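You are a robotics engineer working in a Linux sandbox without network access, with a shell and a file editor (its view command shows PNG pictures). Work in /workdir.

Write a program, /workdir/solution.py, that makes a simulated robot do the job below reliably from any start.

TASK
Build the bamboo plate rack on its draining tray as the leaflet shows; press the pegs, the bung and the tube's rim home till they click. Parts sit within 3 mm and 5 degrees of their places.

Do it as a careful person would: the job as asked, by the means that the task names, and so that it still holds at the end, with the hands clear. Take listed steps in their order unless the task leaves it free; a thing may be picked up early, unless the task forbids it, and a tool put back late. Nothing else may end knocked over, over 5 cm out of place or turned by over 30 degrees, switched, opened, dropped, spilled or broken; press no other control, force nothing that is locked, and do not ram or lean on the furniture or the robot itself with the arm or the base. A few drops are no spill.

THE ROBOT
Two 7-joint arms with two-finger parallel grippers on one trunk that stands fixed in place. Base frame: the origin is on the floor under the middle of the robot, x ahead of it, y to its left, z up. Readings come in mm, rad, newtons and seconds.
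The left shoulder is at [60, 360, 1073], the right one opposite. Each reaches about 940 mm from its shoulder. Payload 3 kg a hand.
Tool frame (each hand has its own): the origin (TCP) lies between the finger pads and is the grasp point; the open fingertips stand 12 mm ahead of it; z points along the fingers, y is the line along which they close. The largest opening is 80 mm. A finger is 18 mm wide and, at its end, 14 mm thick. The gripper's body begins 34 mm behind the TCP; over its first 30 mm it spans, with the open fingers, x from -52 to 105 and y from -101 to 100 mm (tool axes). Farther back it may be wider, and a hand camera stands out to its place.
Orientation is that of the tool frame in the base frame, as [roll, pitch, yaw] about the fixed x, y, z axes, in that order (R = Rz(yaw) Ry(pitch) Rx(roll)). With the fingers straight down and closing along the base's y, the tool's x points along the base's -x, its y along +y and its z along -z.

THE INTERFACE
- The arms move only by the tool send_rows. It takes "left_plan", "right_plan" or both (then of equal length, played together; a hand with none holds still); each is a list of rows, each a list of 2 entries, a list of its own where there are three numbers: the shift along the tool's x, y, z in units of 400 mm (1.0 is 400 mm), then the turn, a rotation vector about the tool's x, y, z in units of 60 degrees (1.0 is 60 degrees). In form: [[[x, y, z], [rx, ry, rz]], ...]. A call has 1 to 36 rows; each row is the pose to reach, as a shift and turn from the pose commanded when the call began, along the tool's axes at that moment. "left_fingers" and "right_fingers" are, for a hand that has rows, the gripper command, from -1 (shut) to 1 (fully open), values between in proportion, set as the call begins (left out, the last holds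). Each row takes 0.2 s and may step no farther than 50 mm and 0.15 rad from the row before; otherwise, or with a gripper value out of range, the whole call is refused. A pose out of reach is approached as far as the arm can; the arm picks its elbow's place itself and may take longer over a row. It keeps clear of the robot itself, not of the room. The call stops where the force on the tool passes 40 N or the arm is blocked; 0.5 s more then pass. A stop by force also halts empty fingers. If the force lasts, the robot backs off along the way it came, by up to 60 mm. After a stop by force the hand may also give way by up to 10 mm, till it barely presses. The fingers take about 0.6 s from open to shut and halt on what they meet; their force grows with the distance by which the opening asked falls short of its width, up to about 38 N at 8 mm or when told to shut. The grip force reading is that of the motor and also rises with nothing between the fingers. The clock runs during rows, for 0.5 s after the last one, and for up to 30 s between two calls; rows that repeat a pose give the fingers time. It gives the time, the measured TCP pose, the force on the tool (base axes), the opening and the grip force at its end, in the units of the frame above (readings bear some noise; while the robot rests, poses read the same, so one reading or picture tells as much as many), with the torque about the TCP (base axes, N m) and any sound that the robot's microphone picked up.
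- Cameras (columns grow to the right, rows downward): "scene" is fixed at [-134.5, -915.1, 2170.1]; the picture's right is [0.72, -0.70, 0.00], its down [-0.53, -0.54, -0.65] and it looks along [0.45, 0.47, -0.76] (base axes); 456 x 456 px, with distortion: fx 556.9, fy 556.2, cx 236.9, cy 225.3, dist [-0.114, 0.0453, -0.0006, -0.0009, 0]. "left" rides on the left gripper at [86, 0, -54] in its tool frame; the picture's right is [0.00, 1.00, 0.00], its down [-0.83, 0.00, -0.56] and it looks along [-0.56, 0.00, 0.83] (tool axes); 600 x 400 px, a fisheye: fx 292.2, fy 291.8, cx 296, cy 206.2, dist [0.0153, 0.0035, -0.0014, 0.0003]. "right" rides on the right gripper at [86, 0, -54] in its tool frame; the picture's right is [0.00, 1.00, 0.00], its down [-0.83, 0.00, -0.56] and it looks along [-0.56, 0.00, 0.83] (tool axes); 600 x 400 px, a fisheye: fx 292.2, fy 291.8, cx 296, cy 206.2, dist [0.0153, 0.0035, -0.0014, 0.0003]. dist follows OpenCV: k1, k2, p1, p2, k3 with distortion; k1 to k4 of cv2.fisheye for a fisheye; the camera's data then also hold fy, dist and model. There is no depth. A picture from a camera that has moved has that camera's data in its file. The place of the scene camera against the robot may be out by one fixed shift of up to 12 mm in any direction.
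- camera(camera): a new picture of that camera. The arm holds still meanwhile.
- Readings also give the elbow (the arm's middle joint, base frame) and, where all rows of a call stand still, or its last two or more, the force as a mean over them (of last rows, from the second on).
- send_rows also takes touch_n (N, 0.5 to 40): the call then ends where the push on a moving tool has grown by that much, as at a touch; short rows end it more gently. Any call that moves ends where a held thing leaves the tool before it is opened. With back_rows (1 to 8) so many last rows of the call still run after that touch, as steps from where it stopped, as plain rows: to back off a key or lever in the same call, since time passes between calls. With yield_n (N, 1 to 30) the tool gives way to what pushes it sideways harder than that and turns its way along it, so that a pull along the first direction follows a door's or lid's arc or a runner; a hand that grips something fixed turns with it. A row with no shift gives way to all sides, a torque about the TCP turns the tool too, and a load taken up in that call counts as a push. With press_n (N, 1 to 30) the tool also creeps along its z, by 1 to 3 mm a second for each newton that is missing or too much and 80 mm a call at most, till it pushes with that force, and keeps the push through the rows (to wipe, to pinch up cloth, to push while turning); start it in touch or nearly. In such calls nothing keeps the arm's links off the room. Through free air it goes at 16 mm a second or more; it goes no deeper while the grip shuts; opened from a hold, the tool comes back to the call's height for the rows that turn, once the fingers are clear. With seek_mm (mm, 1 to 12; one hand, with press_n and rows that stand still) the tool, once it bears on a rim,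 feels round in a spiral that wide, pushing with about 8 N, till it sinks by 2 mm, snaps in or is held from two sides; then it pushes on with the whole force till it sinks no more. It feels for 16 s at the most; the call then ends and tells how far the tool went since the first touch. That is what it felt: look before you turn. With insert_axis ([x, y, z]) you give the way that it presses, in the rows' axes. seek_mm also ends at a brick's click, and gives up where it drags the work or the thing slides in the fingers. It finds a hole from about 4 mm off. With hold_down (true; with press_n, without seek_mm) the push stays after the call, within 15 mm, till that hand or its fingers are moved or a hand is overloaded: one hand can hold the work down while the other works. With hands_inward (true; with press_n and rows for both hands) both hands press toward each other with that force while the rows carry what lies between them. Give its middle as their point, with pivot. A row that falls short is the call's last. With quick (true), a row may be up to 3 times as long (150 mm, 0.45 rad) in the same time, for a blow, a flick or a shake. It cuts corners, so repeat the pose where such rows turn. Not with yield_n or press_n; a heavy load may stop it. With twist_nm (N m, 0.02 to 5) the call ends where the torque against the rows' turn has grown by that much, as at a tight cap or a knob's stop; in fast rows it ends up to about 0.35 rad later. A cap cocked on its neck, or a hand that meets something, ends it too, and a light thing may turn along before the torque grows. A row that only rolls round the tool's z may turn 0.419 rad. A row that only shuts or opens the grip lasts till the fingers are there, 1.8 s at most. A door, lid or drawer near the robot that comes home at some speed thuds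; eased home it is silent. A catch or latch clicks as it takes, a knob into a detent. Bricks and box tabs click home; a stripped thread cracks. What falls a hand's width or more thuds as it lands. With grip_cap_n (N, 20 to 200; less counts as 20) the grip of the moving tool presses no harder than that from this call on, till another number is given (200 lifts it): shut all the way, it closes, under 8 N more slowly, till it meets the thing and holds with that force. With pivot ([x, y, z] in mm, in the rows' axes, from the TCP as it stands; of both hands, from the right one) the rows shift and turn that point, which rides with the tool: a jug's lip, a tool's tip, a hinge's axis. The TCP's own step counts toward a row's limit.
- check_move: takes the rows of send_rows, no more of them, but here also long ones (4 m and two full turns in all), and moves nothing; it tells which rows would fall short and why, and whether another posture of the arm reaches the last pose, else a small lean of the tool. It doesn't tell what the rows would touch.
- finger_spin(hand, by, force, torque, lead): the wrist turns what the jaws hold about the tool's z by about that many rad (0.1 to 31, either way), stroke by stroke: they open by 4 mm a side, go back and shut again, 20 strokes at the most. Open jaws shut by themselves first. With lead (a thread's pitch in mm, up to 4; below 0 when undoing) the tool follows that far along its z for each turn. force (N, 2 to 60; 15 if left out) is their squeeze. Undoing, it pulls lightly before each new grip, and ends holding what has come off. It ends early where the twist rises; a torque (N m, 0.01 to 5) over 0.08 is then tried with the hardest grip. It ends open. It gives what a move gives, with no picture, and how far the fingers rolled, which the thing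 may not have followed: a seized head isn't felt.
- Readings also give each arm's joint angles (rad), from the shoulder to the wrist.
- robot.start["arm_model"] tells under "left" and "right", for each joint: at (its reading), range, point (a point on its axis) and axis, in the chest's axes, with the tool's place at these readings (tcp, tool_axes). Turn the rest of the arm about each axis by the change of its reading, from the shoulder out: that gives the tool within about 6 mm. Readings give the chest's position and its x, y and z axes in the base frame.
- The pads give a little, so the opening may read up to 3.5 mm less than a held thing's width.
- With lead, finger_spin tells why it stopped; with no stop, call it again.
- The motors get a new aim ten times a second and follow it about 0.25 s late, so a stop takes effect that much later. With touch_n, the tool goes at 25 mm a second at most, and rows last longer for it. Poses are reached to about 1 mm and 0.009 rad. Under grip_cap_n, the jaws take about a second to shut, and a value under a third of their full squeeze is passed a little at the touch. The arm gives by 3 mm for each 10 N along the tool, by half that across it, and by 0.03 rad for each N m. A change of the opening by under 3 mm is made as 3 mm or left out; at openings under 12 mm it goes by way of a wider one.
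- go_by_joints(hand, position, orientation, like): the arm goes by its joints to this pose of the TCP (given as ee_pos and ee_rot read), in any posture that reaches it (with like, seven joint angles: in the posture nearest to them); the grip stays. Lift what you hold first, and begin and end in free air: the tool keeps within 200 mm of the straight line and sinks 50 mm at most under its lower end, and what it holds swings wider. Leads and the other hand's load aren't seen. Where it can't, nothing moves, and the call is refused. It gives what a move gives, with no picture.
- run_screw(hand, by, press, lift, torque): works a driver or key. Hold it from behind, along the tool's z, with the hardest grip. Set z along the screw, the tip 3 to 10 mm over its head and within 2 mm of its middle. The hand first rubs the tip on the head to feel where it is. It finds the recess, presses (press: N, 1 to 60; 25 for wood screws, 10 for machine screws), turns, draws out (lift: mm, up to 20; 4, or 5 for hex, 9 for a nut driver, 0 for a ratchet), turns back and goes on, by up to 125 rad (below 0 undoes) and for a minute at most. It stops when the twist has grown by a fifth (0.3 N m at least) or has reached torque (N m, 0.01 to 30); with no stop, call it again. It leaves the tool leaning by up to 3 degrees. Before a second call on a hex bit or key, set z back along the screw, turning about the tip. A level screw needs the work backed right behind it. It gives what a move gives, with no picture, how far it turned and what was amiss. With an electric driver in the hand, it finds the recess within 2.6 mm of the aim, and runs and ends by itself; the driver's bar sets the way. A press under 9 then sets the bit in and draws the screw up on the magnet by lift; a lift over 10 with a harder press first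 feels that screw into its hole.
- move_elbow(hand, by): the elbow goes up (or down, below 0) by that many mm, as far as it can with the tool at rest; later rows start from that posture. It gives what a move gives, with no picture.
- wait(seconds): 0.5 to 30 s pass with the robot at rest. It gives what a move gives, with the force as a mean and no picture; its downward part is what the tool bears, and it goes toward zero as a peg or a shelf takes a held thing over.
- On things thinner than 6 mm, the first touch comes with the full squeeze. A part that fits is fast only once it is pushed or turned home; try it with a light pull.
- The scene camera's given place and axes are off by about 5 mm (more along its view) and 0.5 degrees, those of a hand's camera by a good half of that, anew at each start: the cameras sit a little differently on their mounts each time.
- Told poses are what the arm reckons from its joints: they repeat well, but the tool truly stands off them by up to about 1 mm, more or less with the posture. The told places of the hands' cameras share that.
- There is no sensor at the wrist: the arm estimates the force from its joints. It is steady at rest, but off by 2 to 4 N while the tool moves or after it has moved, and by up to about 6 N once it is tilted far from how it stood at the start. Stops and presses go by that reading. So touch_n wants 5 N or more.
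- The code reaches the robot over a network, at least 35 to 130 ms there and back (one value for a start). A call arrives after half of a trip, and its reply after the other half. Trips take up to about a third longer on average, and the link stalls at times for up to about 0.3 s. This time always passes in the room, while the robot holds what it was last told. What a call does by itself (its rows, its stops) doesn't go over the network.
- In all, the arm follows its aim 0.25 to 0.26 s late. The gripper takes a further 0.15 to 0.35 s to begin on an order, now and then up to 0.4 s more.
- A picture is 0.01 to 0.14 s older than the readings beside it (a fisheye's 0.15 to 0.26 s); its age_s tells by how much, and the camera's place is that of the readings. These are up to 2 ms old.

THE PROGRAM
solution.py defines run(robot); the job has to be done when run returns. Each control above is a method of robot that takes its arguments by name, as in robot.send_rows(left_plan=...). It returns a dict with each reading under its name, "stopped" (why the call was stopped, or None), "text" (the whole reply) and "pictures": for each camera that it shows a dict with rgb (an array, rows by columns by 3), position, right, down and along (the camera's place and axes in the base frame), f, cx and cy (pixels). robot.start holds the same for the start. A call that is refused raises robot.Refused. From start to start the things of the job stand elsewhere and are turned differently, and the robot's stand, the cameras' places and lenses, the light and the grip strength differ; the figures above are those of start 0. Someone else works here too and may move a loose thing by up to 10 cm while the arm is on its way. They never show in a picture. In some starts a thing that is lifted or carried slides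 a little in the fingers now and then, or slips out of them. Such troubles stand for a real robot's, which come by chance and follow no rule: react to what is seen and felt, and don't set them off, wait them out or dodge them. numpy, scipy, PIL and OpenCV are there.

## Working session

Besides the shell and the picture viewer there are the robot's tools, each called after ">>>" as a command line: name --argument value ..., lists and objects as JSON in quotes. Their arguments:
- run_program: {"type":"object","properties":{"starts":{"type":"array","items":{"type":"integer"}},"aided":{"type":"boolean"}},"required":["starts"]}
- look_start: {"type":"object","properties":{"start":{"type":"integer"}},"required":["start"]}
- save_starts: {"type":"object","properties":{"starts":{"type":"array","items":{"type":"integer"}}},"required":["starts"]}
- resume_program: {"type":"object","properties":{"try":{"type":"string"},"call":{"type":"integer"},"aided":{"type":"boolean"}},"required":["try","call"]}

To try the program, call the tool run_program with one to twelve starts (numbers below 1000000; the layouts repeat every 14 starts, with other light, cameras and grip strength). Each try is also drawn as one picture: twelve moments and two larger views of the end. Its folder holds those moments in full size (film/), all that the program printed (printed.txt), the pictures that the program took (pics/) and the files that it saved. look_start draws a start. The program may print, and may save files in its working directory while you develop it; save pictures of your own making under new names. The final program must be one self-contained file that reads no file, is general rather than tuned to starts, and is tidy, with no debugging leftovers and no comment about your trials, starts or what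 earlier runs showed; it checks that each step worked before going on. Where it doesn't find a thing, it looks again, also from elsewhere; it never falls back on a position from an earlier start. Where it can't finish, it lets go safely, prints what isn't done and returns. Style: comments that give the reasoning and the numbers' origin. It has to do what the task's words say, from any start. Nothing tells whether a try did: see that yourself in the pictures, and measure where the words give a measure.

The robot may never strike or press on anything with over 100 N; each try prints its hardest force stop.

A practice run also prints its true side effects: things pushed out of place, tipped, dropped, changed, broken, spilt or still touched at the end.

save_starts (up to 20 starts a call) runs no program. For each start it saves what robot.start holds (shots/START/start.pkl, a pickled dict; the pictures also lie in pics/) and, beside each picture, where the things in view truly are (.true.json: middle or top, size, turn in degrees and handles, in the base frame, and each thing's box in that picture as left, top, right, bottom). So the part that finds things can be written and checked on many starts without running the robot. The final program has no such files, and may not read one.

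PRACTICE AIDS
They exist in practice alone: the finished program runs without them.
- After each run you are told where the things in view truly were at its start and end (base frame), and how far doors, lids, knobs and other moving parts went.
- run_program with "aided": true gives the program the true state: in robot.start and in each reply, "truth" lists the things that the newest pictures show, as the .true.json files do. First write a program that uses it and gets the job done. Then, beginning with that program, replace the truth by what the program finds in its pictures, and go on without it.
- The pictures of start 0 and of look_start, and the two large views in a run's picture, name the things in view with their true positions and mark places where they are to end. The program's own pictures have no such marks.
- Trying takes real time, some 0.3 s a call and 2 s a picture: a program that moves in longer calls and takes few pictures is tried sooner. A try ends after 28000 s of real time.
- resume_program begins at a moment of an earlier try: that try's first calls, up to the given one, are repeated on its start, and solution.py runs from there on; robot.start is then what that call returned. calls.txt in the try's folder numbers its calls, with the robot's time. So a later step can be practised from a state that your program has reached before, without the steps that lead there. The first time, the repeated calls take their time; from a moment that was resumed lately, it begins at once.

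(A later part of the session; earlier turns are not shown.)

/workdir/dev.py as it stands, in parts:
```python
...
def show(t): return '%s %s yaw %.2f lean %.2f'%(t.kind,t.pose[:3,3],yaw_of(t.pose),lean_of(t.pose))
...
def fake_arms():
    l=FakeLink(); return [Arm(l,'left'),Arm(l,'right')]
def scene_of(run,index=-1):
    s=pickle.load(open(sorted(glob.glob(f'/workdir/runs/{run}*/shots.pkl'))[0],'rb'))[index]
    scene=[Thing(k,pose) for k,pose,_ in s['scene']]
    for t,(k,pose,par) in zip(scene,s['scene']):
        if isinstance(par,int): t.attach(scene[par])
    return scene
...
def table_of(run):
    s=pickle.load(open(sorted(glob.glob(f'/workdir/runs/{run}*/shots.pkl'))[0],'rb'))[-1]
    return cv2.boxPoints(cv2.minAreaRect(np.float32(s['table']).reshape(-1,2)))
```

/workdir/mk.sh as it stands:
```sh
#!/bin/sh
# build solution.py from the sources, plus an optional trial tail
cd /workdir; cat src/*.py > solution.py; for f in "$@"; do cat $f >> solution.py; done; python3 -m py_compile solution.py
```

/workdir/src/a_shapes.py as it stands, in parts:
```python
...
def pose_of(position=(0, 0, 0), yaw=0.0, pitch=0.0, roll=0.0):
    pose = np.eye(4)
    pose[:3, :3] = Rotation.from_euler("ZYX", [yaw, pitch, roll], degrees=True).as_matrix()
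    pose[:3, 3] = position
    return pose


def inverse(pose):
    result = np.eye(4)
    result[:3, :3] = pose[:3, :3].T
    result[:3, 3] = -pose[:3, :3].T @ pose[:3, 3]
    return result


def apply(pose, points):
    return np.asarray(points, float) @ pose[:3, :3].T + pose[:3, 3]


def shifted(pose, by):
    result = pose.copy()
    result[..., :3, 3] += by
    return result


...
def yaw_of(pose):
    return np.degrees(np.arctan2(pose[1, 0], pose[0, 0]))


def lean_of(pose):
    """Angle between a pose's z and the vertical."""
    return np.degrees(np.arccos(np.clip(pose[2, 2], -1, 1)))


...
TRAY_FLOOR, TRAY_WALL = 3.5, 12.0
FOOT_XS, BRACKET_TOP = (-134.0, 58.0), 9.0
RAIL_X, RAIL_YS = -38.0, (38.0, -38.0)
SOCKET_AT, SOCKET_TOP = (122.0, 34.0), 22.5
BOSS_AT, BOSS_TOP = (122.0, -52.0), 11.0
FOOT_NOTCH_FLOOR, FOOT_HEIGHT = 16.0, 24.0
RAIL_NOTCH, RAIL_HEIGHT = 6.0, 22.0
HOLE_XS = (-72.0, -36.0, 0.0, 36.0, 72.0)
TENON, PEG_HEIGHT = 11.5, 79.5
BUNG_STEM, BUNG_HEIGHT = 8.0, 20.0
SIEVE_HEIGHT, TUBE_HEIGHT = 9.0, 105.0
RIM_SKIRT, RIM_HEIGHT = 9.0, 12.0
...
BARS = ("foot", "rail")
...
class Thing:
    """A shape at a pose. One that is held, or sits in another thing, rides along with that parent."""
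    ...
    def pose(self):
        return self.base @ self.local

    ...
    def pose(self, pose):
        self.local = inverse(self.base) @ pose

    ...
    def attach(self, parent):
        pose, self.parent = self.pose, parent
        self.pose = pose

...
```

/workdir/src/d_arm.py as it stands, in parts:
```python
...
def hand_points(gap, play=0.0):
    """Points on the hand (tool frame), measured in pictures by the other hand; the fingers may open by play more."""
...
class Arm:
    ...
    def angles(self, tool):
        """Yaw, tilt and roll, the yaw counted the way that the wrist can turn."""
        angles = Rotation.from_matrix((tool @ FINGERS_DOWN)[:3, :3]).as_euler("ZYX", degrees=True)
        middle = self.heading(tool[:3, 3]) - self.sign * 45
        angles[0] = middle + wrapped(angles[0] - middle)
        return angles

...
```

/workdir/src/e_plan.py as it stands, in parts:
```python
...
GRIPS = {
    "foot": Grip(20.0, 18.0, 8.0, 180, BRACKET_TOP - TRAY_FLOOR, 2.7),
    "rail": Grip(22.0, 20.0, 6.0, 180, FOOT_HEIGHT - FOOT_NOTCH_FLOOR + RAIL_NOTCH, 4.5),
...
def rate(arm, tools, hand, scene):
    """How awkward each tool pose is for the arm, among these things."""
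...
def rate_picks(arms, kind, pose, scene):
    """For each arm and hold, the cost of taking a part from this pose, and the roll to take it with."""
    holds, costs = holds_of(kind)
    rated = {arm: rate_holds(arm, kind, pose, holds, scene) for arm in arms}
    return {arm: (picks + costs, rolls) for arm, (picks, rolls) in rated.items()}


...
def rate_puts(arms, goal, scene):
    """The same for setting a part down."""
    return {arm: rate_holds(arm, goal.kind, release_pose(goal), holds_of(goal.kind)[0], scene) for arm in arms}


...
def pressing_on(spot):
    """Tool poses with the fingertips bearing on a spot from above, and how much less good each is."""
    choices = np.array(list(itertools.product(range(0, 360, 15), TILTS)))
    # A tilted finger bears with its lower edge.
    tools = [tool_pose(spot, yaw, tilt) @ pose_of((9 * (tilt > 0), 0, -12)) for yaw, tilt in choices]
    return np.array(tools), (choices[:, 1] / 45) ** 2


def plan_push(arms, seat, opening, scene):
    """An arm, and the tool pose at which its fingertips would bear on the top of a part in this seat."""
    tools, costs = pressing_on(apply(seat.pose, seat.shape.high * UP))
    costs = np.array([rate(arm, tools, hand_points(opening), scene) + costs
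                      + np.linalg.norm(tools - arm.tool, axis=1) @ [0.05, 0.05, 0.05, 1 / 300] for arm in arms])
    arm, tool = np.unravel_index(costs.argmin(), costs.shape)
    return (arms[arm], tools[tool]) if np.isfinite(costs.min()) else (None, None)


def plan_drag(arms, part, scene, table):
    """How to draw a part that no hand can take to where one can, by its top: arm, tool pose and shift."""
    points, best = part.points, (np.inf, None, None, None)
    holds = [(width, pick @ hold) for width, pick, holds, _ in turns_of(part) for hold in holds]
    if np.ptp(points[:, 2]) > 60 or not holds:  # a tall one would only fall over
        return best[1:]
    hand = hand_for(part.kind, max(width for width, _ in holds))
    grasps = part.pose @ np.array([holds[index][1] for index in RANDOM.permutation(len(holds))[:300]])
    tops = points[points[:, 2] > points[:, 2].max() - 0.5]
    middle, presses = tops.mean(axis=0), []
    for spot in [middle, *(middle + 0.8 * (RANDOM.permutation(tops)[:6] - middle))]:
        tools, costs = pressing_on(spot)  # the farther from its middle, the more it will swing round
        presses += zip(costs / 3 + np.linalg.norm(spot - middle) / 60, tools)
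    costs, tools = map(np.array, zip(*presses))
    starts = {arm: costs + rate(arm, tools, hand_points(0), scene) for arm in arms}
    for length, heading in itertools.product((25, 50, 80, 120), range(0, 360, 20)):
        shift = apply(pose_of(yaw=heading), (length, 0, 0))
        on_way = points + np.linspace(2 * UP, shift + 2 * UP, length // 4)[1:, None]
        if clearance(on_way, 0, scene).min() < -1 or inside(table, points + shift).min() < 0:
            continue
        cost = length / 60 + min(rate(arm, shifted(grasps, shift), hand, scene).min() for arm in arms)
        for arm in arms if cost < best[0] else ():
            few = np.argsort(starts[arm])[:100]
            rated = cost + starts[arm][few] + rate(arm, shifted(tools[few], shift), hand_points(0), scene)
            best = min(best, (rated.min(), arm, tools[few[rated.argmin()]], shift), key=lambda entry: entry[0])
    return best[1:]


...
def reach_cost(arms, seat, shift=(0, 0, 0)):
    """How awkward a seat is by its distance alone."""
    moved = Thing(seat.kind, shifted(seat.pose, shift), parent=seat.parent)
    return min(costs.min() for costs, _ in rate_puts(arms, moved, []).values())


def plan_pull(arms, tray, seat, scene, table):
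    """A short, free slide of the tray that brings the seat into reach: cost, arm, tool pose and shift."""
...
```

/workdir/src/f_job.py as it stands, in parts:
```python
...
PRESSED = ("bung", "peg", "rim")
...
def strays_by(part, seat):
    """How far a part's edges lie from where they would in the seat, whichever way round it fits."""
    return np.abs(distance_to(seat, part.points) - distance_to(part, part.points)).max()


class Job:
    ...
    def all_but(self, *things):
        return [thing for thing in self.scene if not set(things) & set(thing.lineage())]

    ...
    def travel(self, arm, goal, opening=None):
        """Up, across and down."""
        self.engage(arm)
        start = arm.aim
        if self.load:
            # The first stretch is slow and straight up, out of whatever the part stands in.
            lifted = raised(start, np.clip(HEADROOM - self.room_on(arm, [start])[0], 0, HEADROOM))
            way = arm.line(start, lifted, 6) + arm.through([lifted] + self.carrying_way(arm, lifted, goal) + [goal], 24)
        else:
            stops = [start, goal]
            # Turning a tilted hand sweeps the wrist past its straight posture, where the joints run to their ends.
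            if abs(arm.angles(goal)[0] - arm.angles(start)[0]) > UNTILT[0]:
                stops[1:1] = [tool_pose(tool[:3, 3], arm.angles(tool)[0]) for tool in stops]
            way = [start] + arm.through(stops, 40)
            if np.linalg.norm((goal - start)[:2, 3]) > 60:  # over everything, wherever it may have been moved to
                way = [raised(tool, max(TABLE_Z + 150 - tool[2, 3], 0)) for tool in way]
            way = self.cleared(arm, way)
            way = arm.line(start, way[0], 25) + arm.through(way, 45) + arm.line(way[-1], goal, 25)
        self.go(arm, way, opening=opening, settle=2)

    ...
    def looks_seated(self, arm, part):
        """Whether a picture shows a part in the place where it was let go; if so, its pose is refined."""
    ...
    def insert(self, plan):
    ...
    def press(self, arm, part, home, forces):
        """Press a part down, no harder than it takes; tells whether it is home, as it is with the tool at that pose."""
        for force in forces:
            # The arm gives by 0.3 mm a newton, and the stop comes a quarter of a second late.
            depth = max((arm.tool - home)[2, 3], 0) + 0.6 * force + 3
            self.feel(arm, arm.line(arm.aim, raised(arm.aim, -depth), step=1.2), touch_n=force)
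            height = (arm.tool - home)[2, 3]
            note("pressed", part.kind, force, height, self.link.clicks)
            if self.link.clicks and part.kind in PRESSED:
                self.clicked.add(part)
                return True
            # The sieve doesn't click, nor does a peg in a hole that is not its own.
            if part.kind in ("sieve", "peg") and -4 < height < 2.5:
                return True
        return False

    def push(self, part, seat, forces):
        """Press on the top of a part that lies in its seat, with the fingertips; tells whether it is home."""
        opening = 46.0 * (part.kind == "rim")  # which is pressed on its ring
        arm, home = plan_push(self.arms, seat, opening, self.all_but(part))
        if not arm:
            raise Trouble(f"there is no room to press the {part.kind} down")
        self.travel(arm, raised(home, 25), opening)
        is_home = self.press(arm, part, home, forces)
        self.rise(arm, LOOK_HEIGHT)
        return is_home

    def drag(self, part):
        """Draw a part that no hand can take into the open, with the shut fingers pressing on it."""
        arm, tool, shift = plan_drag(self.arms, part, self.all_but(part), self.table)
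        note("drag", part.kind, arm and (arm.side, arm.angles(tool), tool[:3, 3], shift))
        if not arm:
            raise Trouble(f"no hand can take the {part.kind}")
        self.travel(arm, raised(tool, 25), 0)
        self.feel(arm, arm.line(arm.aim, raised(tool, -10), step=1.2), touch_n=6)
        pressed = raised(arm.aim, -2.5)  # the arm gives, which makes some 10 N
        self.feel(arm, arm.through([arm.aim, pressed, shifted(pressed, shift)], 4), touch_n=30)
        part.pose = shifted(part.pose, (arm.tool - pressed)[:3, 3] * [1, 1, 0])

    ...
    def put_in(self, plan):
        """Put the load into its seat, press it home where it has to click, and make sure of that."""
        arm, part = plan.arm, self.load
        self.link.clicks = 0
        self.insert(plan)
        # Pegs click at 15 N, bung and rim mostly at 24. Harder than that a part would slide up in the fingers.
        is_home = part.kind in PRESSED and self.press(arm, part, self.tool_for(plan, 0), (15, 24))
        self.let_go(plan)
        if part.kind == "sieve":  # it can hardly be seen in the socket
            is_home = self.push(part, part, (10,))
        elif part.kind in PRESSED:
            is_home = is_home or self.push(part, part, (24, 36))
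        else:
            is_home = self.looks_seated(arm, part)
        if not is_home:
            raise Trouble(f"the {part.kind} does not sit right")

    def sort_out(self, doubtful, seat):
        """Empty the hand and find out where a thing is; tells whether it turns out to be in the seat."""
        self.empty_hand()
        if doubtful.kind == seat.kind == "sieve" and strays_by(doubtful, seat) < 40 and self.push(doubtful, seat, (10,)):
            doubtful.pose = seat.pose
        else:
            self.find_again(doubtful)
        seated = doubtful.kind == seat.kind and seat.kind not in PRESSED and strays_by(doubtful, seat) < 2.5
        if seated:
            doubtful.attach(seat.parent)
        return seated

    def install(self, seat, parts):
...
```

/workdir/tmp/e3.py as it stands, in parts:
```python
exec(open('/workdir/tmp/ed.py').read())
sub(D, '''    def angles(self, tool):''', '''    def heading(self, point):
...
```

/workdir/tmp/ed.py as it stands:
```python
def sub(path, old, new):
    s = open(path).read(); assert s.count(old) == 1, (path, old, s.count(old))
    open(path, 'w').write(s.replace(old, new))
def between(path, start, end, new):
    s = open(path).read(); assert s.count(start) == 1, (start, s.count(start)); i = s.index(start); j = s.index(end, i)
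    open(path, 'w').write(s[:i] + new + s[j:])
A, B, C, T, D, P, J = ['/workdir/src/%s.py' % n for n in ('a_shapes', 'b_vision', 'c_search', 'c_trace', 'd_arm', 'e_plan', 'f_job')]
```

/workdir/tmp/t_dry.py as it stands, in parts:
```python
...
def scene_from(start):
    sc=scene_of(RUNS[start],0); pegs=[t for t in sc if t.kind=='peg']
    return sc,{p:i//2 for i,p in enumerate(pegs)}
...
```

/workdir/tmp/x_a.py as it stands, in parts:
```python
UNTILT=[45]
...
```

```bash
cd /workdir && head -4 runs/034_start0/printed.txt; cat > tmp/e4.py <<'E'
exec(open('/workdir/tmp/ed.py').read())
sub(J, "> UNTILT[0]:", "> 45:")
between(P, "def plan_push(arms, seat, opening, scene):", "def plan_drag(", '''def plan_push(arms, seat, offsets, opening, scene):
    """An arm, and the tool pose at which its fingertips would bear on the top of a part in this seat.

    Of the offsets along the part, the first will be used if it can be.
    """
    best = (np.inf, None, None)
    for (rank, offset), arm in itertools.product(enumerate(offsets), arms):
        tools, costs = pressing_on(apply(seat.pose, (offset, 0, seat.shape.high[2])))
        costs += 3 * rank + rate(arm, tools, hand_points(opening), scene)
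        costs += np.linalg.norm(tools - arm.tool, axis=1) @ [0.05, 0.05, 0.05, 1 / 300]  # from where the hand is
        best = min(best, (costs.min(), arm, tools[costs.argmin()]), key=lambda entry: entry[0])
    return best[1:]


''')
sub(J, '''            # The sieve doesn't click, nor does a peg in a hole that is not its own.
            if part.kind in ("sieve", "peg") and -4 < height < 2.5:''', '''            # Only bung and rim are sure to click: a peg stays silent in a hole that is not its own.
            if part.kind not in ("bung", "rim") and -4 < height < 2.5:''')
sub(J, "def push(self, part, seat, forces):", "def push(self, part, seat, forces, offsets=(0,)):")
sub(J, "plan_push(self.arms, seat, opening, self.all_but(part))", "plan_push(self.arms, seat, offsets, opening, self.all_but(part))")
sub(J, '''    def drag(self, part):''', '''    def feels_seated(self, part, seat):
        """Touch both ends of a bar: one that has stayed on a bracket, or out of its notch, stands 5 mm high or more."""
        tops = {"foot": (62, 15), "rail": (90, 54, 18)}.get(part.kind)  # clear of notches and holes
        return not tops or all(self.push(part, seat, (8,), sign * np.array(tops)) for sign in (-1, 1))

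    def drag(self, part):''')
sub(J, "            is_home = self.looks_seated(arm, part)\n", "            is_home = self.looks_seated(arm, part) and self.feels_seated(part, part)\n")
sub(J, '''        seated = doubtful.kind == seat.kind and seat.kind not in PRESSED and strays_by(doubtful, seat) < 2.5
        if seated:
            doubtful.attach(seat.parent)
        return seated
''', '''        if doubtful.kind != seat.kind or seat.kind in PRESSED:
            return False
        seated = strays_by(doubtful, seat) < 2.5 and self.feels_seated(doubtful, seat)
        doubtful.attach(seat.parent if seated else None)
        return seated
''')
sub(P, "BRACKET_TOP - TRAY_FLOOR, 2.7)", "BRACKET_TOP - TRAY_FLOOR, 2.3)")
s=open('/workdir/st').read()
s=s.replace("w[1]=='sieve': cur.append('poke'+w[3])","w[1] in('sieve','foot','rail'): cur.append('poke'+w[3])"); open('/workdir/st','w').write(s)
E
python3 tmp/e4.py; cat tmp/t_dry.py
```

```text
0 | l | [617. 259.] | [-72.  45.] | ok 0.76 0.63 -0.89 | ok -0.48 0.04 -0.60
1 | r | [ 619. -342.] | [172.  20.] | ok 0.70 0.79 -1.00 | ok -0.82 0.13 -0.46
2 | r | [ 632. -469.] | [41. -0.] | ok 0.41 0.55 -0.32 | ok -0.41 0.31 -0.17
3 | l | [703. 341.] | [-149.   -0.] | ok -0.17 0.37 -0.26 | ok -0.15 0.14 -0.09
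"""plan every layout without the robot"""
from dev import *
import dev, time
VERBOSE[0]=False
RUNS={0:'027_start0',1:'014_start1',2:'026_start2',3:'022_start3',4:'023_start4',5:'027_start5',6:'027_start6',7:'027_start7',8:'008_start8',9:'026_start9',10:'027_start10',11:'027_start11',12:'008_start12'}
table=table_of('027_start0')
def scene_from(start):
    sc=scene_of(RUNS[start],0); pegs=[t for t in sc if t.kind=='peg']
    return sc,{p:i//2 for i,p in enumerate(pegs)}
class Dry(Job):
    def take(s,part,plan):
        a=plan.arm; s.load=part
        s.out.append('%s%s%s %.1f t%d%s%s'%(part.kind[:2],a.side[0].upper(),'' if plan.goal.parent else '>rest',plan.cost,a.angles(part.pose@plan.pick@plan.hold)[1],
            ' o%d'%plan.hold[0,3] if part.kind in BARS else '', ' r%d/%d'%(lean_of(plan.pick),lean_of(plan.put)) if lean_of(plan.pick)+lean_of(plan.put)>1 else ''))
    def set_down(s,plan):
        s.load.attach(plan.goal.parent); s.load.pose=plan.goal.pose; s.load=None
    def put_in(s,plan):
        part=s.load; s.set_down(plan); s.clicked.add(part)
        if part.kind in PRESSED+('sieve',):
            arm,tool=plan_push(s.arms,part,46*(part.kind=='rim'),s.all_but(part))
            if part.kind!='peg' or not arm: s.out[-1]+=' push:'+('%s%d'%(arm.side[0],arm.angles(tool)[1]) if arm else 'NONE')
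    def pull_tray(s,seat):
        cost,arm,hold,shift=plan_pull(s.arms,s.tray,seat,s.scene,s.table); now=reach_cost(s.arms,seat)
        s.out.append('PULL %.1f->%.1f %s'%(now,cost,shift))
        if cost<now: s.tray.pose=shifted(s.tray.pose,shift)
    def sort_out(s,*a): raise SystemError
if __name__=='__main__':
  for start in map(int,sys.argv[1:]):
    try: made=scene_from(start)
    except Exception as e: print(start,'no scene',repr(e)); continue
    job=Dry(FakeLink().robot); job.scene,job.columns=made; job.tray=job.scene[0]; job.table=table; job.out=[]; t=time.time()
    try: job.build()
    except (Trouble,SystemError) as e: job.out.append('FAILED %r'%e)
    print(start,'%.0fs'%(time.time()-t),' | '.join(job.out),flush=True)
```

```bash
cd /workdir && python3 - <<'E'
s=open('tmp/t_dry.py').read()
s=s.replace("plan_push(s.arms,part,46*","plan_push(s.arms,part,(0,),46*")
s=s.replace("    def pull_tray(","""        for sign in (-1,1) if part.kind in BARS else ():
            arm,tool=plan_push(s.arms,part,sign*np.array({"foot": (62, 15), "rail": (90, 54, 18)}[part.kind]),0,s.all_but(part))
            s.out[-1]+=' '+('%s%d@%d'%(arm.side[0],arm.angles(tool)[1],round(apply(inverse(part.pose),apply(tool,(9*(lean_of(tool)<179),0,12)*np.array([-1,1,1])))[0])) if arm else 'NONE')
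    def pull_tray(""")
s=s.replace("12:'008_start12'}","12:'008_start12',13:'029_start13'}")
open('tmp/t_dry.py','w').write(s)
E
ls runs | tr '\n' ' ' | cut -c1-1500; (./py tmp/t_dry.py 0 1 2 3 4 5 > tmp/d1.txt &  ./py tmp/t_dry.py 6 7 9 10 11 13 > tmp/d2.txt; wait); cat tmp/d1.txt tmp/d2.txt | sed 's/| pe[^|]*//g' | cut -c1-420
```

```text
002_start1 003_start1 004_start1 006_start1 007_start1 008_start12 008_start4 008_start8 009_start0 010_start0 011_start0 012_start0 013_start0 014_start0 014_start1 014_start2 015_start1 016_start1 017_start1 018_start1 019_start0 020_start0 021_start1 022_start0 022_start2 022_start3 022_start4 023_start0 023_start2 023_start4 023_start5 023_start6 023_start7 024_start10 024_start11 024_start5 024_start6 024_start7 024_start9 025_start2 026_start2 026_start9 027_start0 027_start10 027_start11 027_start5 027_start6 027_start7 028_start10 028_start11 028_start4 028_start7 029_start1 029_start13 030_start14 030_start16 030_start17 030_start19 031_start1 032_start16 032_start22 032_start24 032_start26 033_start0 034_start0 
0 15s buR 0.0 t0 push:r0 | foL 0.6 t19 o-15 r0/6 l0@-62 l49@62 | foL 0.8 t20 o-62 r0@-62 r0@62 | raL>rest 2.5 t0 o0 | raR 0.4 t0 o-60 r0@-90 l39@90 | raL 1.0 t0 o-45 r0/6 l19@-90 r0@90 | siR 1.3 t44 push:r0 | tuR 0.1 t19 | riR 0.5 t0 push:r0
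1 13s buR 0.1 t19 push:r0 | foL 0.4 t0 o0 r0/6 l0@-62 l19@62 | foR 0.0 t0 o0 r0@-62 r0@62 | raL 1.5 t0 o60 r0/6 r0@-90 l19@90 | raL 0.3 t0 o-60 l0@-90 r0@90 | siR 0.0 t0 push:r0 | tuR 0.0 t0 | riR 0.6 t19 push:r0
2 11s buR 0.1 t27 push:r0 | foL 0.4 t0 o0 r0/6 l0@-62 l19@62 | foL 0.2 t34 o-15 r0@-62 r20@62 | raL 1.6 t0 o-60 r0/6 l19@-90 r0@90 | raL 0.0 t0 o0 l0@-90 r0@90 | siR 0.0 t0 push:r0 | tuR 0.0 t0 | riR 0.6 t0 push:r0
3 8s buR 0.0 t0 push:r0 | foL 0.4 t0 o0 r0/6 l0@-62 l19@62 | foL 0.2 t34 o-15 r0@-62 r19@62 | raL 1.2 t0 o60 r0/6 r0@-90 l0@90 | raL 1.8 t45 o-60 l0@-90 r0@90 | siR 0.0 t0 push:r0 | tuR 0.1 t20 | riR 0.6 t0 push:r0
4 11s buR 0.0 t0 push:l0 | PULL inf->1.7 [-57.96 -15.53   0.  ] | foR 1.5 t0 o62 r0/6 l34@-62 r19@62 | foL 0.1 t20 o0 r0@-62 l0@62 | raL 0.1 t20 o15 r19@-90 l0@90 | raL 0.0 t0 o-15 l0@-90 l34@90 | siR 0.0 t0 push:l0 | tuR 0.1 t27 | riR 0.5 t0 push:l0
5 13s buL 0.0 t0 push:l0 | foL 0.4 t0 o0 r0/6 l0@-62 l0@62 | foL 0.0 t0 o0 l0@-62 r0@62 | raL 0.0 t0 o0 l0@-90 l0@90 | raL 2.2 t39 o-75 r6/0 l0@-90 l0@90 | siR 0.0 t0 push:r0 | tuR 0.0 t0 | riR>rest 3.6 t33 | riR 0.5 t0 push:r0
6 19s buR>rest 2.5 t20 | buL 0.4 t27 push:l27 | foL 0.4 t0 o0 r0/6 l0@-62 l0@62 | foL 0.7 t0 o-62 r6/0 l0@-62 l20@62 | raL 0.0 t0 o0 l0@-90 l0@90 | raL 0.0 t0 o0 l0@-90 l0@90 | siR>rest 2.2 t19 | siL 0.1 t19 push:l20 | tuL 0.1 t19 | riR>rest 3.8 t39 | riL 0.6 t20 push:l19
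7 16s buR 0.0 t0 push:r0 | foL 0.5 t19 o15 r0/6 l0@-62 l19@62 | foR 0.2 t0 o-62 r0@-62 r19@62 | raL>rest 3.3 t0 o0 | raR 1.3 t0 o-60 r0/6 r19@-90 l19@90 | raL 0.2 t0 o-60 l0@-90 r0@90 | siR 0.1 t19 push:r20 | tuR 0.1 t19 | riR 0.6 t19 push:r19
9 12s buR 0.2 t27 push:l0 | foL 0.9 t34 o-62 r0/6 r0@-62 r20@62 | foL 0.0 t0 o0 l0@-62 l19@62 | raL 0.2 t0 o-60 l0@-90 r0@90 | raL 1.7 t0 o-60 r0/6 l19@-90 r0@90 | siR 0.0 t0 push:l0 | tuR 0.2 t34 | riR 0.6 t0 push:l0
10 8s buR 0.1 t19 push:r0 | foL 0.4 t0 o0 r0/6 l0@-62 l20@62 | foL 0.3 t33 o15 r34@-62 r0@62 | raL 0.6 t0 o-60 l0@-90 r27@90 | raL 0.0 t0 o0 l0@-90 r0@90 | siR 1.6 t26 push:r49 | tuR 0.1 t20 | riR 0.6 t20 push:r19
11 12s buR 0.0 t0 push:l0 | PULL inf->1.1 [-42.5  -11.39   0.  ] | foR 1.4 t0 o-62 r0/6 r19@-62 r34@62 | foL 0.0 t0 o0 l0@-62 r0@62 | raL 0.2 t20 o30 r19@-90 l0@90 | raL 0.2 t0 o-45 l0@-90 r27@90 | siR 0.1 t20 push:l0 | tuR 0.0 t0 | riR 1.0 t33 push:l0
13 9s buR 0.0 t0 push:r0 | foL 0.4 t0 o0 r0/6 l0@-62 l0@62 | foL 0.1 t20 o0 l0@-62 r19@62 | raL 0.2 t0 o-45 l0@-90 l26@90 | raL 0.0 t0 o0 l0@-90 l0@90 | siR 0.0 t0 push:r0 | tuR 0.0 t0 | riR 0.6 t0 push:r0
```

```bash
cd /workdir && ./mk.sh tmp/log.py
```

```text
(no output)
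```

>>> run_program --starts '[36,40,37,33]'

```text
start 36: the program ran to its end; ended at 1033 s after 470 calls; force stops 0; side effects: none; picture: runs/035_start36/film.png
truly, at the start (base frame, mm): draining tray middle [758.0, 36.0, 751.0], turned -91.0 degrees; rack foot middle [849.0, 274.0, 752.0], turned -6.0 degrees; rack rail middle [786.0, 376.0, 751.0], turned 1.0 degrees; rack foot middle [650.0, 332.0, 752.0], turned -4.0 degrees; rack rail middle [703.0, 469.0, 751.0], turned 17.0 degrees; drain sieve middle [699.0, -350.0, 744.0], turned -119.0 degrees; chopstick tube middle [819.0, -418.0, 792.0], turned 54.0 degrees; rack peg middle [672.0, -173.0, 784.0], turned -90.0 degrees; rack peg middle [716.0, -173.0, 784.0], turned -90.0 degrees; rack peg middle [760.0, -173.0, 784.0], turned -90.0 degrees; rack peg middle [804.0, -173.0, 784.0], turned -90.0 degrees; rack peg middle [848.0, -173.0, 784.0], turned -90.0 degrees; rack peg middle [672.0, -217.0, 784.0], turned -90.0 degrees; rack peg middle [716.0, -217.0, 784.0], turned -90.0 degrees; rack peg middle [760.0, -217.0, 784.0], turned -90.0 degrees; rack peg middle [804.0, -217.0, 784.0], turned -90.0 degrees
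truly, at the end (base frame, mm): draining tray middle [760.0, 36.0, 751.0], turned -91.0 degrees; rack foot middle [760.0, -23.0, 756.0], turned -1.0 degrees; rack rail middle [800.0, 73.0, 765.0], turned -91.0 degrees; rack foot middle [764.0, 169.0, 756.0], turned -1.0 degrees; rack rail middle [723.0, 74.0, 765.0], turned -91.0 degrees; chopstick tube middle [791.0, -87.0, 805.0], turned 133.0 degrees; rack peg middle [801.0, 144.0, 804.0], turned -76.0 degrees; rack peg middle [800.0, 108.0, 804.0], turned -1.0 degrees; rack peg middle [800.0, 73.0, 804.0], turned -1.0 degrees; rack peg middle [799.0, 36.0, 804.0], turned -46.0 degrees; rack peg middle [798.0, 1.0, 804.0], turned -46.0 degrees; rack peg middle [725.0, 146.0, 804.0], turned -76.0 degrees; rack peg middle [724.0, 110.0, 804.0], turned 14.0 degrees; rack peg middle [723.0, 74.0, 804.0], turned -76.0 degrees; rack peg middle [723.0, 38.0, 804.0], turned -76.0 degrees; rack peg middle [722.0, 2.0, 804.0], turned -107.0 degrees
The rack is built.

start 40: the program ran to its end; ended at 1208 s after 568 calls; force stops 0; side effects: none; picture: runs/035_start40/film.png
truly, at the start (base frame, mm): draining tray middle [764.0, 93.0, 751.0], turned -8.0 degrees; rack foot middle [636.0, 330.0, 752.0], turned -16.0 degrees; rack rail middle [816.0, 408.0, 751.0], turned -177.0 degrees; rack foot middle [876.0, 313.0, 752.0], turned 165.0 degrees; rack rail middle [797.0, 484.0, 751.0], turned 15.0 degrees; drain sieve middle [921.0, -418.0, 744.0], turned -144.0 degrees; chopstick tube middle [957.0, -329.0, 792.0], turned 111.0 degrees; rack peg middle [670.0, -199.0, 784.0], turned -92.0 degrees; rack peg middle [714.0, -201.0, 784.0], turned -92.0 degrees; rack peg middle [758.0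, -203.0, 784.0], turned -92.0 degrees; rack peg middle [802.0, -204.0, 784.0], turned -92.0 degrees; rack peg middle [845.0, -206.0, 784.0], turned -92.0 degrees; rack peg middle [668.0, -243.0, 784.0], turned -92.0 degrees; rack peg middle [712.0, -245.0, 784.0], turned -92.0 degrees; rack peg middle [756.0, -247.0, 784.0], turned -92.0 degrees; rack peg middle [800.0, -248.0, 784.0], turned -92.0 degrees
truly, at the end (base frame, mm): draining tray middle [770.0, 90.0, 751.0], turned -9.0 degrees; rack foot middle [637.0, 110.0, 756.0], turned -99.0 degrees; rack rail middle [738.0, 133.0, 765.0], turned 171.0 degrees; rack foot middle [827.0, 81.0, 756.0], turned 81.0 degrees; rack rail middle [726.0, 57.0, 765.0], turned -9.0 degrees; drain sieve middle [862.0, -478.0, 744.0], turned 147.0 degrees; chopstick tube middle [957.0, -329.0, 792.0], turned 111.0 degrees; rack peg middle [809.0, 122.0, 804.0], turned -69.0 degrees; rack peg middle [774.0, 127.0, 804.0], turned -24.0 degrees; rack peg middle [738.0, 133.0, 804.0], turned -39.0 degrees; rack peg middle [702.0, 138.0, 804.0], turned -69.0 degrees; rack peg middle [667.0, 144.0, 804.0], turned -84.0 degrees; rack peg middle [655.0, 68.0, 804.0], turned -53.0 degrees; rack peg middle [691.0, 63.0, 804.0], turned -99.0 degrees; rack peg middle [726.0, 57.0, 804.0], turned -54.0 degrees; rack peg middle [761.0, 52.0, 804.0], turned -69.0 degrees
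Not finished: the sieve can't be brought to its place. Still to be fitted: tube x 1, rim x 1, sieve x 1

start 37: the program ran to its end; ended at 907 s after 396 calls; force stops 0; side effects: none; picture: runs/035_start37/film.png
truly, at the start (base frame, mm): draining tray middle [744.0, -44.0, 751.0], turned 99.0 degrees; rack foot middle [699.0, 420.0, 752.0], turned 114.0 degrees; rack rail middle [678.0, 245.0, 751.0], turned 0.0 degrees; rack foot middle [829.0, 173.0, 752.0], turned 2.0 degrees; rack rail middle [762.0, 289.0, 751.0], turned 3.0 degrees; drain sieve middle [570.0, -227.0, 744.0], turned -149.0 degrees; chopstick tube middle [929.0, -390.0, 792.0], turned -138.0 degrees; rack peg middle [631.0, -323.0, 784.0], turned -97.0 degrees; rack peg middle [675.0, -328.0, 784.0], turned -97.0 degrees; rack peg middle [718.0, -334.0, 784.0], turned -97.0 degrees; rack peg middle [762.0, -340.0, 784.0], turned -97.0 degrees; rack peg middle [806.0, -345.0, 784.0], turned -97.0 degrees; rack peg middle [625.0, -366.0, 784.0], turned -97.0 degrees; rack peg middle [669.0, -372.0, 784.0], turned -97.0 degrees; rack peg middle [713.0, -378.0, 784.0], turned -97.0 degrees; rack peg middle [756.0, -383.0, 784.0], turned -97.0 degrees
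truly, at the end (base frame, mm): draining tray middle [747.0, -44.0, 751.0], turned 99.0 degrees; rack foot middle [738.0, 14.0, 756.0], turned -171.0 degrees; rack rail middle [716.0, -87.0, 765.0], turned -81.0 degrees; rack foot middle [769.0, -176.0, 756.0], turned 9.0 degrees; rack rail middle [791.0, -75.0, 765.0], turned -81.0 degrees; drain sieve middle [694.0, 71.0, 748.0], turned -155.0 degrees; chopstick tube middle [694.0, 71.0, 805.0], turned -145.0 degrees; rack peg middle [779.0, -4.0, 805.0], turned -95.0 degrees; rack peg middle [785.0, -40.0, 804.0], turned -95.0 degrees; rack peg middle [791.0, -75.0, 804.0], turned -96.0 degrees; rack peg middle [797.0, -111.0, 804.0], turned -96.0 degrees; rack peg middle [803.0, -146.0, 804.0], turned -96.0 degrees; rack peg middle [704.0, -16.0, 805.0], turned -95.0 degrees; rack peg middle [710.0, -52.0, 804.0], turned -95.0 degrees; rack peg middle [716.0, -87.0, 804.0], turned -96.0 degrees; rack peg middle [721.0, -123.0, 804.0], turned -96.0 degrees
The rack is built.

start 33: the program ran to its end; ended at 992 s after 436 calls; force stops 0; side effects: none; picture: runs/035_start33/film.png
truly, at the start (base frame, mm): draining tray middle [701.0, 44.0, 751.0], turned -97.0 degrees; rack foot middle [713.0, 278.0, 752.0], turned 1.0 degrees; rack rail middle [898.0, 141.0, 751.0], turned 104.0 degrees; rack foot middle [829.0, 367.0, 752.0], turned 19.0 degrees; rack rail middle [671.0, 472.0, 751.0], turned 68.0 degrees; drain sieve middle [564.0, -224.0, 744.0], turned 99.0 degrees; chopstick tube middle [744.0, -371.0, 792.0], turned 99.0 degrees; rack peg middle [664.0, -192.0, 784.0], turned -96.0 degrees; rack peg middle [707.0, -196.0, 784.0], turned -96.0 degrees; rack peg middle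 [751.0, -201.0, 784.0], turned -96.0 degrees; rack peg middle [795.0, -205.0, 784.0], turned -96.0 degrees; rack peg middle [839.0, -210.0, 784.0], turned -96.0 degrees; rack peg middle [659.0, -236.0, 784.0], turned -96.0 degrees; rack peg middle [703.0, -240.0, 784.0], turned -96.0 degrees; rack peg middle [747.0, -245.0, 784.0], turned -96.0 degrees; rack peg middle [791.0, -249.0, 784.0], turned -96.0 degrees
truly, at the end (base frame, mm): draining tray middle [701.0, 42.0, 751.0], turned -98.0 degrees; rack foot middle [718.0, 175.0, 756.0], turned -8.0 degrees; rack rail middle [668.0, 84.0, 765.0], turned -98.0 degrees; rack foot middle [693.0, -16.0, 756.0], turned -8.0 degrees; rack rail middle [743.0, 74.0, 765.0], turned 82.0 degrees; chopstick tube middle [718.0, -83.0, 805.0], turned 93.0 degrees; rack peg middle [734.0, 3.0, 804.0], turned -68.0 degrees; rack peg middle [739.0, 39.0, 804.0], turned -98.0 degrees; rack peg middle [743.0, 74.0, 804.0], turned 52.0 degrees; rack peg middle [748.0, 110.0, 804.0], turned -52.0 degrees; rack peg middle [658.0, 13.0, 804.0], turned -112.0 degrees; rack peg middle [678.0, 156.0, 804.0], turned -98.0 degrees; rack peg middle [673.0, 120.0, 804.0], turned -83.0 degrees; rack peg middle [669.0, 85.0, 804.0], turned -83.0 degrees; rack peg middle [663.0, 49.0, 804.0], turned -98.0 degrees; rack peg middle [753.0, 146.0, 804.0], turned -67.0 degrees
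The rack is built.
```

```bash
cd /workdir && ./st 035 | cut -c1-1700
```

```text
035_start33 buL 6.5 2.1 !24 | foL 0.4 (0.9 0.89) poke0.50 poke0.70 | foL 0.8 (1.1 0.95) poke0.70 poke0.65 | raL 0.4 (1.1 0.74) poke0.58 poke0.68 | raL <rail is not where it was> {[906.18 213.73 751.01] [ 0. -0. 1.] pic131} | raL -1.8 (0.8 0.95) poke0.57 poke0.58 | peL 12.1 -0.3 | peL 11.9 10.4 ~1.00 !15 | peR 11.7 11.0 ~4.78 !15 | pe*3 | peR 11.8 6.7 !24 | pe*1 | peR 12.1 10.4 ~-0.18 !15 | peR 11.9 10.6 ~4.90 !15 | pe*1 | siR 0.4 poke0.40 | tuR 0.7 (1.0 0.89) | riR>rest down1.17 | riR 1.6 !24
035_start36 buR 10.3 10.2 9.6 11.0 1.7 !24 | foL <foot is not where it was> {[650.28 271.51 752. ] [0. 0. 1.] pic75} | foL <foot slip> {[762.34 147.15 755.5 ] [-0. -0. 1.] pic92} | foL -0.0 (1.5 0.91) poke1.05 poke0.70 | foL 6.4 0.3 (1.1 0.92) poke0.79 poke0.82 | raL 0.3 (0.6 0.88) poke0.78 poke0.72 | raL -0.3 (0.8 0.86) poke0.87 poke0.67 | pe*1 | peL 12.1 10.8 ~4.82 !15 | peL 12.3 11.2 11.0 ~4.52 !15 | pe*3 | peL 12.0 11.9 5.0 !15 | pe*3 | siR 1.2 poke0.44 | tuR <tube slip> {[ 869.47 -276.4 795.44] [-0.68 -0.01 0.73] pic419} | tuR>rest down0.66 | tuR 0.3 (1.8 0.60) | riR 1.7 !24
035_start37 buR 3.0 !24 | foL 0.8 (1.1 0.87) poke0.82 poke0.69 | foL 3.6 3.4 3.6 0.2 (1.2 0.93) poke0.70 poke0.85 | raL -0.0 (0.5 0.94) poke0.68 poke0.77 | raL 4.1 (0.4 0.98) poke0.73 poke0.77 | pe*3 | peR 12.1 6.7 !24 | pe*3 | peR 12.2 5.0 !24 | pe*1 | peR 11.8 10.2 ~0.90 !15 | siR 0.2 poke0.90 | tuR 0.3 (1.0 0.67) | riR 2.1 !24
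035_start40 buL 3.1 !24 | foL 3.3 3.9 4.6 6.4 4.3 6.3 -0.1 (1.0 0.87) poke1.01 poke1.00 | foL 1.7 (1.2 0.78) poke1.74 poke7.04 <foot does not sit right> {[829.1 79.98 758.6 ] [-0.04 -0.02 1. ] pic119} | foL 5.0 -0.3 (0.6 0.85) poke1.23 poke1.24 | raL 0.4 (0.8 0.85) poke0.98 poke1.12 | raL 0.5 (1.4 0.86) poke1.17 poke1.01 | pe*2 | peR 12.3 11.3 6.2 !15 | pe*2 | peR 11.8 0.3 | pe*1 | peR 12.2 10.6 ~1.61 !15 | pe*3 | siR>rest down-0.09 | siR>rest down-0.34 | siR>rest down-0.41 | siR>rest down-0.13 | siR>rest down-0.32 | siR>rest down-0.35 | siR>rest down-0.51 | siR>rest down-0.47 | siR>rest down0.15 | siR>rest down0.03 | siR>rest down-0.40 | siR>rest down-0.10 | siR>rest down-0.40 | siR>rest down-0.34 | siR>rest down-0.37 | siR>rest down-0.75
```

```bash
cd /workdir && grep "^plan sieve\|^pull\|^plan bung" runs/035_start40/log.txt | cut -c1-200 | head -6; grep "^refit tray" runs/035_start40/log.txt | awk '{print $4,$5,$6,$7,$NF}' | tr '\n' ';' | cut -c1-1500; cat > tmp/t_p.py <<'E'
from dev import *
arms=fake_arms(); table=table_of('035_start40'); scene=scene_of('035_start40'); tray=scene[0]
part=[t for t in scene if t.kind=='sieve'][0]; part.attach(None); seat=Thing('sieve',tray.pose@pose_of((*SOCKET_AT,TRAY_FLOOR)),parent=tray)
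print(seat.middle,part.middle,reach_cost(arms,seat)); rest=[t for t in scene if t is not part]
puts=rate_puts(arms,seat,rest); picks=rate_picks(arms,'sieve',part.pose,rest)
for a in arms: print(a.side,'puts',puts[a][0].min(axis=0),'picks',picks[a][0].min(axis=0))
print(plan_pull(arms,tray,seat,scene,table))
for t in scene: print(show(t)) if t.parent is None else 0
E
./py tmp/t_p.py
```

```text
plan bung left 1.07 [-195.   45.   -0.] [-188.54   45.      0.  ] [ 0.    0.   24.35] [877.67  23.01 753.01] [ 0. -0.  1.] True
plan sieve right 6.20 [  8.1 -25.   -0. ] [-60. -25.   0.] [-2.97 -0.42 16.5 ] [ 860.  -480.   744.5] [0. 0. 1.] False
plan sieve right 5.20 [120.  35.   0.] [120.  35.   0.] [ 0.   0.  16.5] [ 860.  -480.   744.5] [-0. -0.  1.] False
plan sieve right 5.20 [120.  35.  -0.] [120.  35.  -0.] [ 0.   0.  16.5] [ 860.  -480.   744.5] [-0. -0.  1.] False
plan sieve right 5.20 [120.  35.  -0.] [120.  35.  -0.] [ 0.   0.  16.5] [ 860.  -480.   744.5] [-0. -0.  1.] False
plan sieve right 5.20 [120.  35.  -0.] [120.  35.  -0.] [ 0.   0.  16.5] [ 860.  -480.   744.5] [-0. -0.  1.] False
([1.57 0.18 0. ] pic39;([ 3. -2.19 -0. pic57;([ 0.6 -0.23 -0. pic73;([ 0.57 -0.62 0. pic79;([ 0.41 -0.89 0. pic95;([-0.15 -0.24 0. ] pic101;([1.19 1.26 0. ] pic119;([-0.51 -1.6 0. ] pic127;([-1.4 -0.06 0. ] pic135;([0.57 0.45 0. ] pic153;([-0.14 -0.61 0. ] pic159;([2.16 0.06 0. ] pic177;([ 0.09 -0.44 0. pic183;([ 0.76 1.26 -0. pic200;([-2.7 -0.43 0. ] pic221;([-0.26 -0.2 0. ] pic240;([-0.11 -0.92 -0. ] pic260;([-1.44 -0.5 0. ] pic278;([-0.41 0.64 0. ] pic296;([2.63 0.76 0. ] pic311;([-0. -0.65 0. ] pic316;([-2.39 0.13 -0. ] pic337;([0.06 0.84 0. ] pic356;([-0.23 -0.16 -0. ] pic374;([-2.41 -0.14 -0. ] pic393;
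[893.81 105.5  748.  ] [ 857.95 -481.37  768.15] 0.06814256044480706
left puts [inf inf inf inf inf inf inf] picks [inf inf inf inf inf inf inf]
right puts [inf inf inf inf inf inf inf] picks [ inf 0.06 0.11 0.17 0.24 0.3  0.37]
(inf, None, None, None)
tray [768.04  90.57 740.01] yaw -8.80 lean 0.01
leaflet [986.   8. 740.] yaw -4.00 lean 0.00
tube [ 956.42 -330.28  740.  ] yaw 0.45 lean 0.00
holder [ 752.91 -226.82  740.  ] yaw -3.10 lean 0.00
rim [ 728.69 -367.2   740.  ] yaw 56.88 lean 0.00
sieve [ 857.94 -481.36  763.65] yaw -68.10 lean 0.11
```

```bash
cd /workdir && python3 - <<'E'
s=open('tmp/t_dry.py').read()
s=s.replace("8:'008_start8'","8:'035_start36'").replace("12:'008_start12'","12:'035_start40'")
open('tmp/t_dry.py','w').write(s)
E
cat > tmp/t_p.py <<'E'
sys_path=__import__('sys').path; sys_path.insert(0,'/workdir/tmp')
from t_dry import *
arms=fake_arms()
for a,b in (('032_start26','035_start40'),('032_start22','035_start36'),('026_start9','035_start37'),('027_start5','035_start33')):
    print(a,show(scene_of(a,0)[0]),'|',b,show(scene_of(b,0)[0]))
H=TRAY_FLOOR + FOOT_NOTCH_FLOOR - RAIL_NOTCH
def costs(tp):
    tray=Thing('tray',tp); sc=[tray]; out=[]
    def seat(k,l):
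        t=Thing(k,tp@l,parent=tray); c=min(c.min() for c,_ in rate_puts(arms,t,sc).values()); sc.append(t); return c
    out.append(seat('bung',pose_of((*BOSS_AT, BOSS_TOP - BUNG_STEM))))
    out.append(max(seat('foot',pose_of((x,0,TRAY_FLOOR),90)) for x in FOOT_XS))
    out.append(max(seat('rail',pose_of((RAIL_X,y,H))) for y in RAIL_YS))
    out.append(max(seat('peg',pose_of((RAIL_X+x,y,H+RAIL_HEIGHT-TENON))) for y in RAIL_YS for x in sorted(HOLE_XS,key=lambda x:-np.linalg.norm(apply(tp,(RAIL_X+x,y,0))-arms[1].shoulder))))
    out.append(seat('sieve',pose_of((*SOCKET_AT, TRAY_FLOOR)))); out.append(seat('tube',pose_of((*SOCKET_AT, TRAY_FLOOR+SIEVE_HEIGHT))))
    out.append(seat('rim',pose_of((*SOCKET_AT, TRAY_FLOOR+SIEVE_HEIGHT+TUBE_HEIGHT-RIM_SKIRT))))
    return np.array(out)
for l in range(14):
    tp=scene_from(l)[0][0].pose
    print(l,tp[:2,3].round(),round(yaw_of(tp)),costs(tp).round(1),'+8:',costs(shifted(tp,(8,0,0))).round(1),'-30:',costs(shifted(tp,(-30,0,0))).round(1),flush=True)
E
./py tmp/t_p.py
```

```text
032_start26 tray [763.46  92.66 740.  ] yaw -8.13 lean 0.00 | 035_start40 tray [764.74  92.56 740.  ] yaw -8.55 lean 0.00
032_start22 tray [758.4   35.92 740.  ] yaw -91.42 lean 0.00 | 035_start36 tray [757.96  34.41 740.  ] yaw -91.19 lean 0.00
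026_start9 tray [743.87 -43.34 740.  ] yaw 98.68 lean 0.00 | 035_start37 tray [744.47 -43.75 740.  ] yaw 98.99 lean 0.00
027_start5 tray [701.28  43.27 740.  ] yaw -96.82 lean 0.00 | 035_start33 tray [701.61  44.19 740.  ] yaw -97.15 lean 0.00
0 [ 781. -101.] -109 [0.  0.4 0.2 0.1 0.  0.  0.4] +8: [0.  0.4 0.6 0.3 0.  0.  0.4] -30: [0.  0.4 0.  0.  0.  0.  0.4]
1 [ 749. -100.] -88 [0.  0.4 0.  0.  0.  0.  0.4] +8: [0.  0.4 0.  0.  0.  0.  0.4] -30: [0.  0.4 0.  0.  0.  0.  0.4]
2 [762. -68.] -91 [0.  0.4 0.4 0.  0.  0.  0.4] +8: [0.  0.4 0.7 0.  0.  0.  0.4] -30: [0.  0.4 0.  0.  0.  0.  0.4]
3 [762. -61.] -87 [0.  0.4 0.6 0.  0.  0.  0.4] +8: [0.  0.4 0.6 0.1 0.  0.  0.4] -30: [0.  0.4 0.  0.  0.  0.  0.4]
4 [764. -51.] -179 [0.  inf 0.  0.7 0.  0.  0.4] +8: [0.  inf 0.  1.1 0.  0.  0.4] -30: [0.  2.5 0.  0.1 0.  0.  0.4]
5 [701.  43.] -97 [0.  0.4 0.  0.  0.  0.  0.4] +8: [0.  0.4 0.  0.  0.  0.  0.4] -30: [0.  0.4 0.  0.  0.  0.  0.4]
6 [718.  95.] 15 [0.  0.4 0.  0.  0.  0.  0.4] +8: [0.  0.4 0.  0.  0.  0.  0.4] -30: [0.  0.4 0.  0.  0.  0.  0.4]
7 [ 789. -101.] -79 [0.  0.4 1.1 0.1 0.  0.  0.4] +8: [0.  0.4 1.5 0.3 0.1 0.  0.4] -30: [0.  0.4 0.1 0.  0.  0.  0.4]
8 [758.  34.] -91 [0.  0.4 0.  0.1 0.  0.  0.4] +8: [0.  0.4 0.1 0.2 0.2 0.  0.4] -30: [0.  0.4 0.  0.  0.  0.  0.4]
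9 [744. -43.] 99 [0.  0.4 0.  0.  0.  0.  0.4] +8: [0.  0.4 0.1 0.  0.  0.  0.4] -30: [0.  0.4 0.  0.  0.  0.  0.4]
10 [788.   1.] -78 [0.  0.4 0.4 0.6 1.4 0.  0.4] +8: [0.  0.4 0.8 0.6 inf 0.  0.4] -30: [0.  0.4 0.  0.1 0.1 0.  0.4]
11 [765. -76.] 174 [0.  inf 0.  0.3 0.  0.  0.4] +8: [0.  inf 0.  0.6 0.  0.  0.4] -30: [0.  1.  0.  0.1 0.  0.  0.4]
12 [765.  93.] -9 [0.8 0.5 0.  0.  inf 0.  0.4] +8: [inf 0.8 0.  0.  inf 0.  0.4] -30: [0.  0.4 0.  0.  0.6 0.  0.4]
13 [747.  -4.] -88 [0.  0.4 0.  0.  0.  0.  0.4] +8: [0.  0.4 0.  0.  0.  0.  0.4] -30: [0.  0.4 0.  0.  0.  0.  0.4]
```

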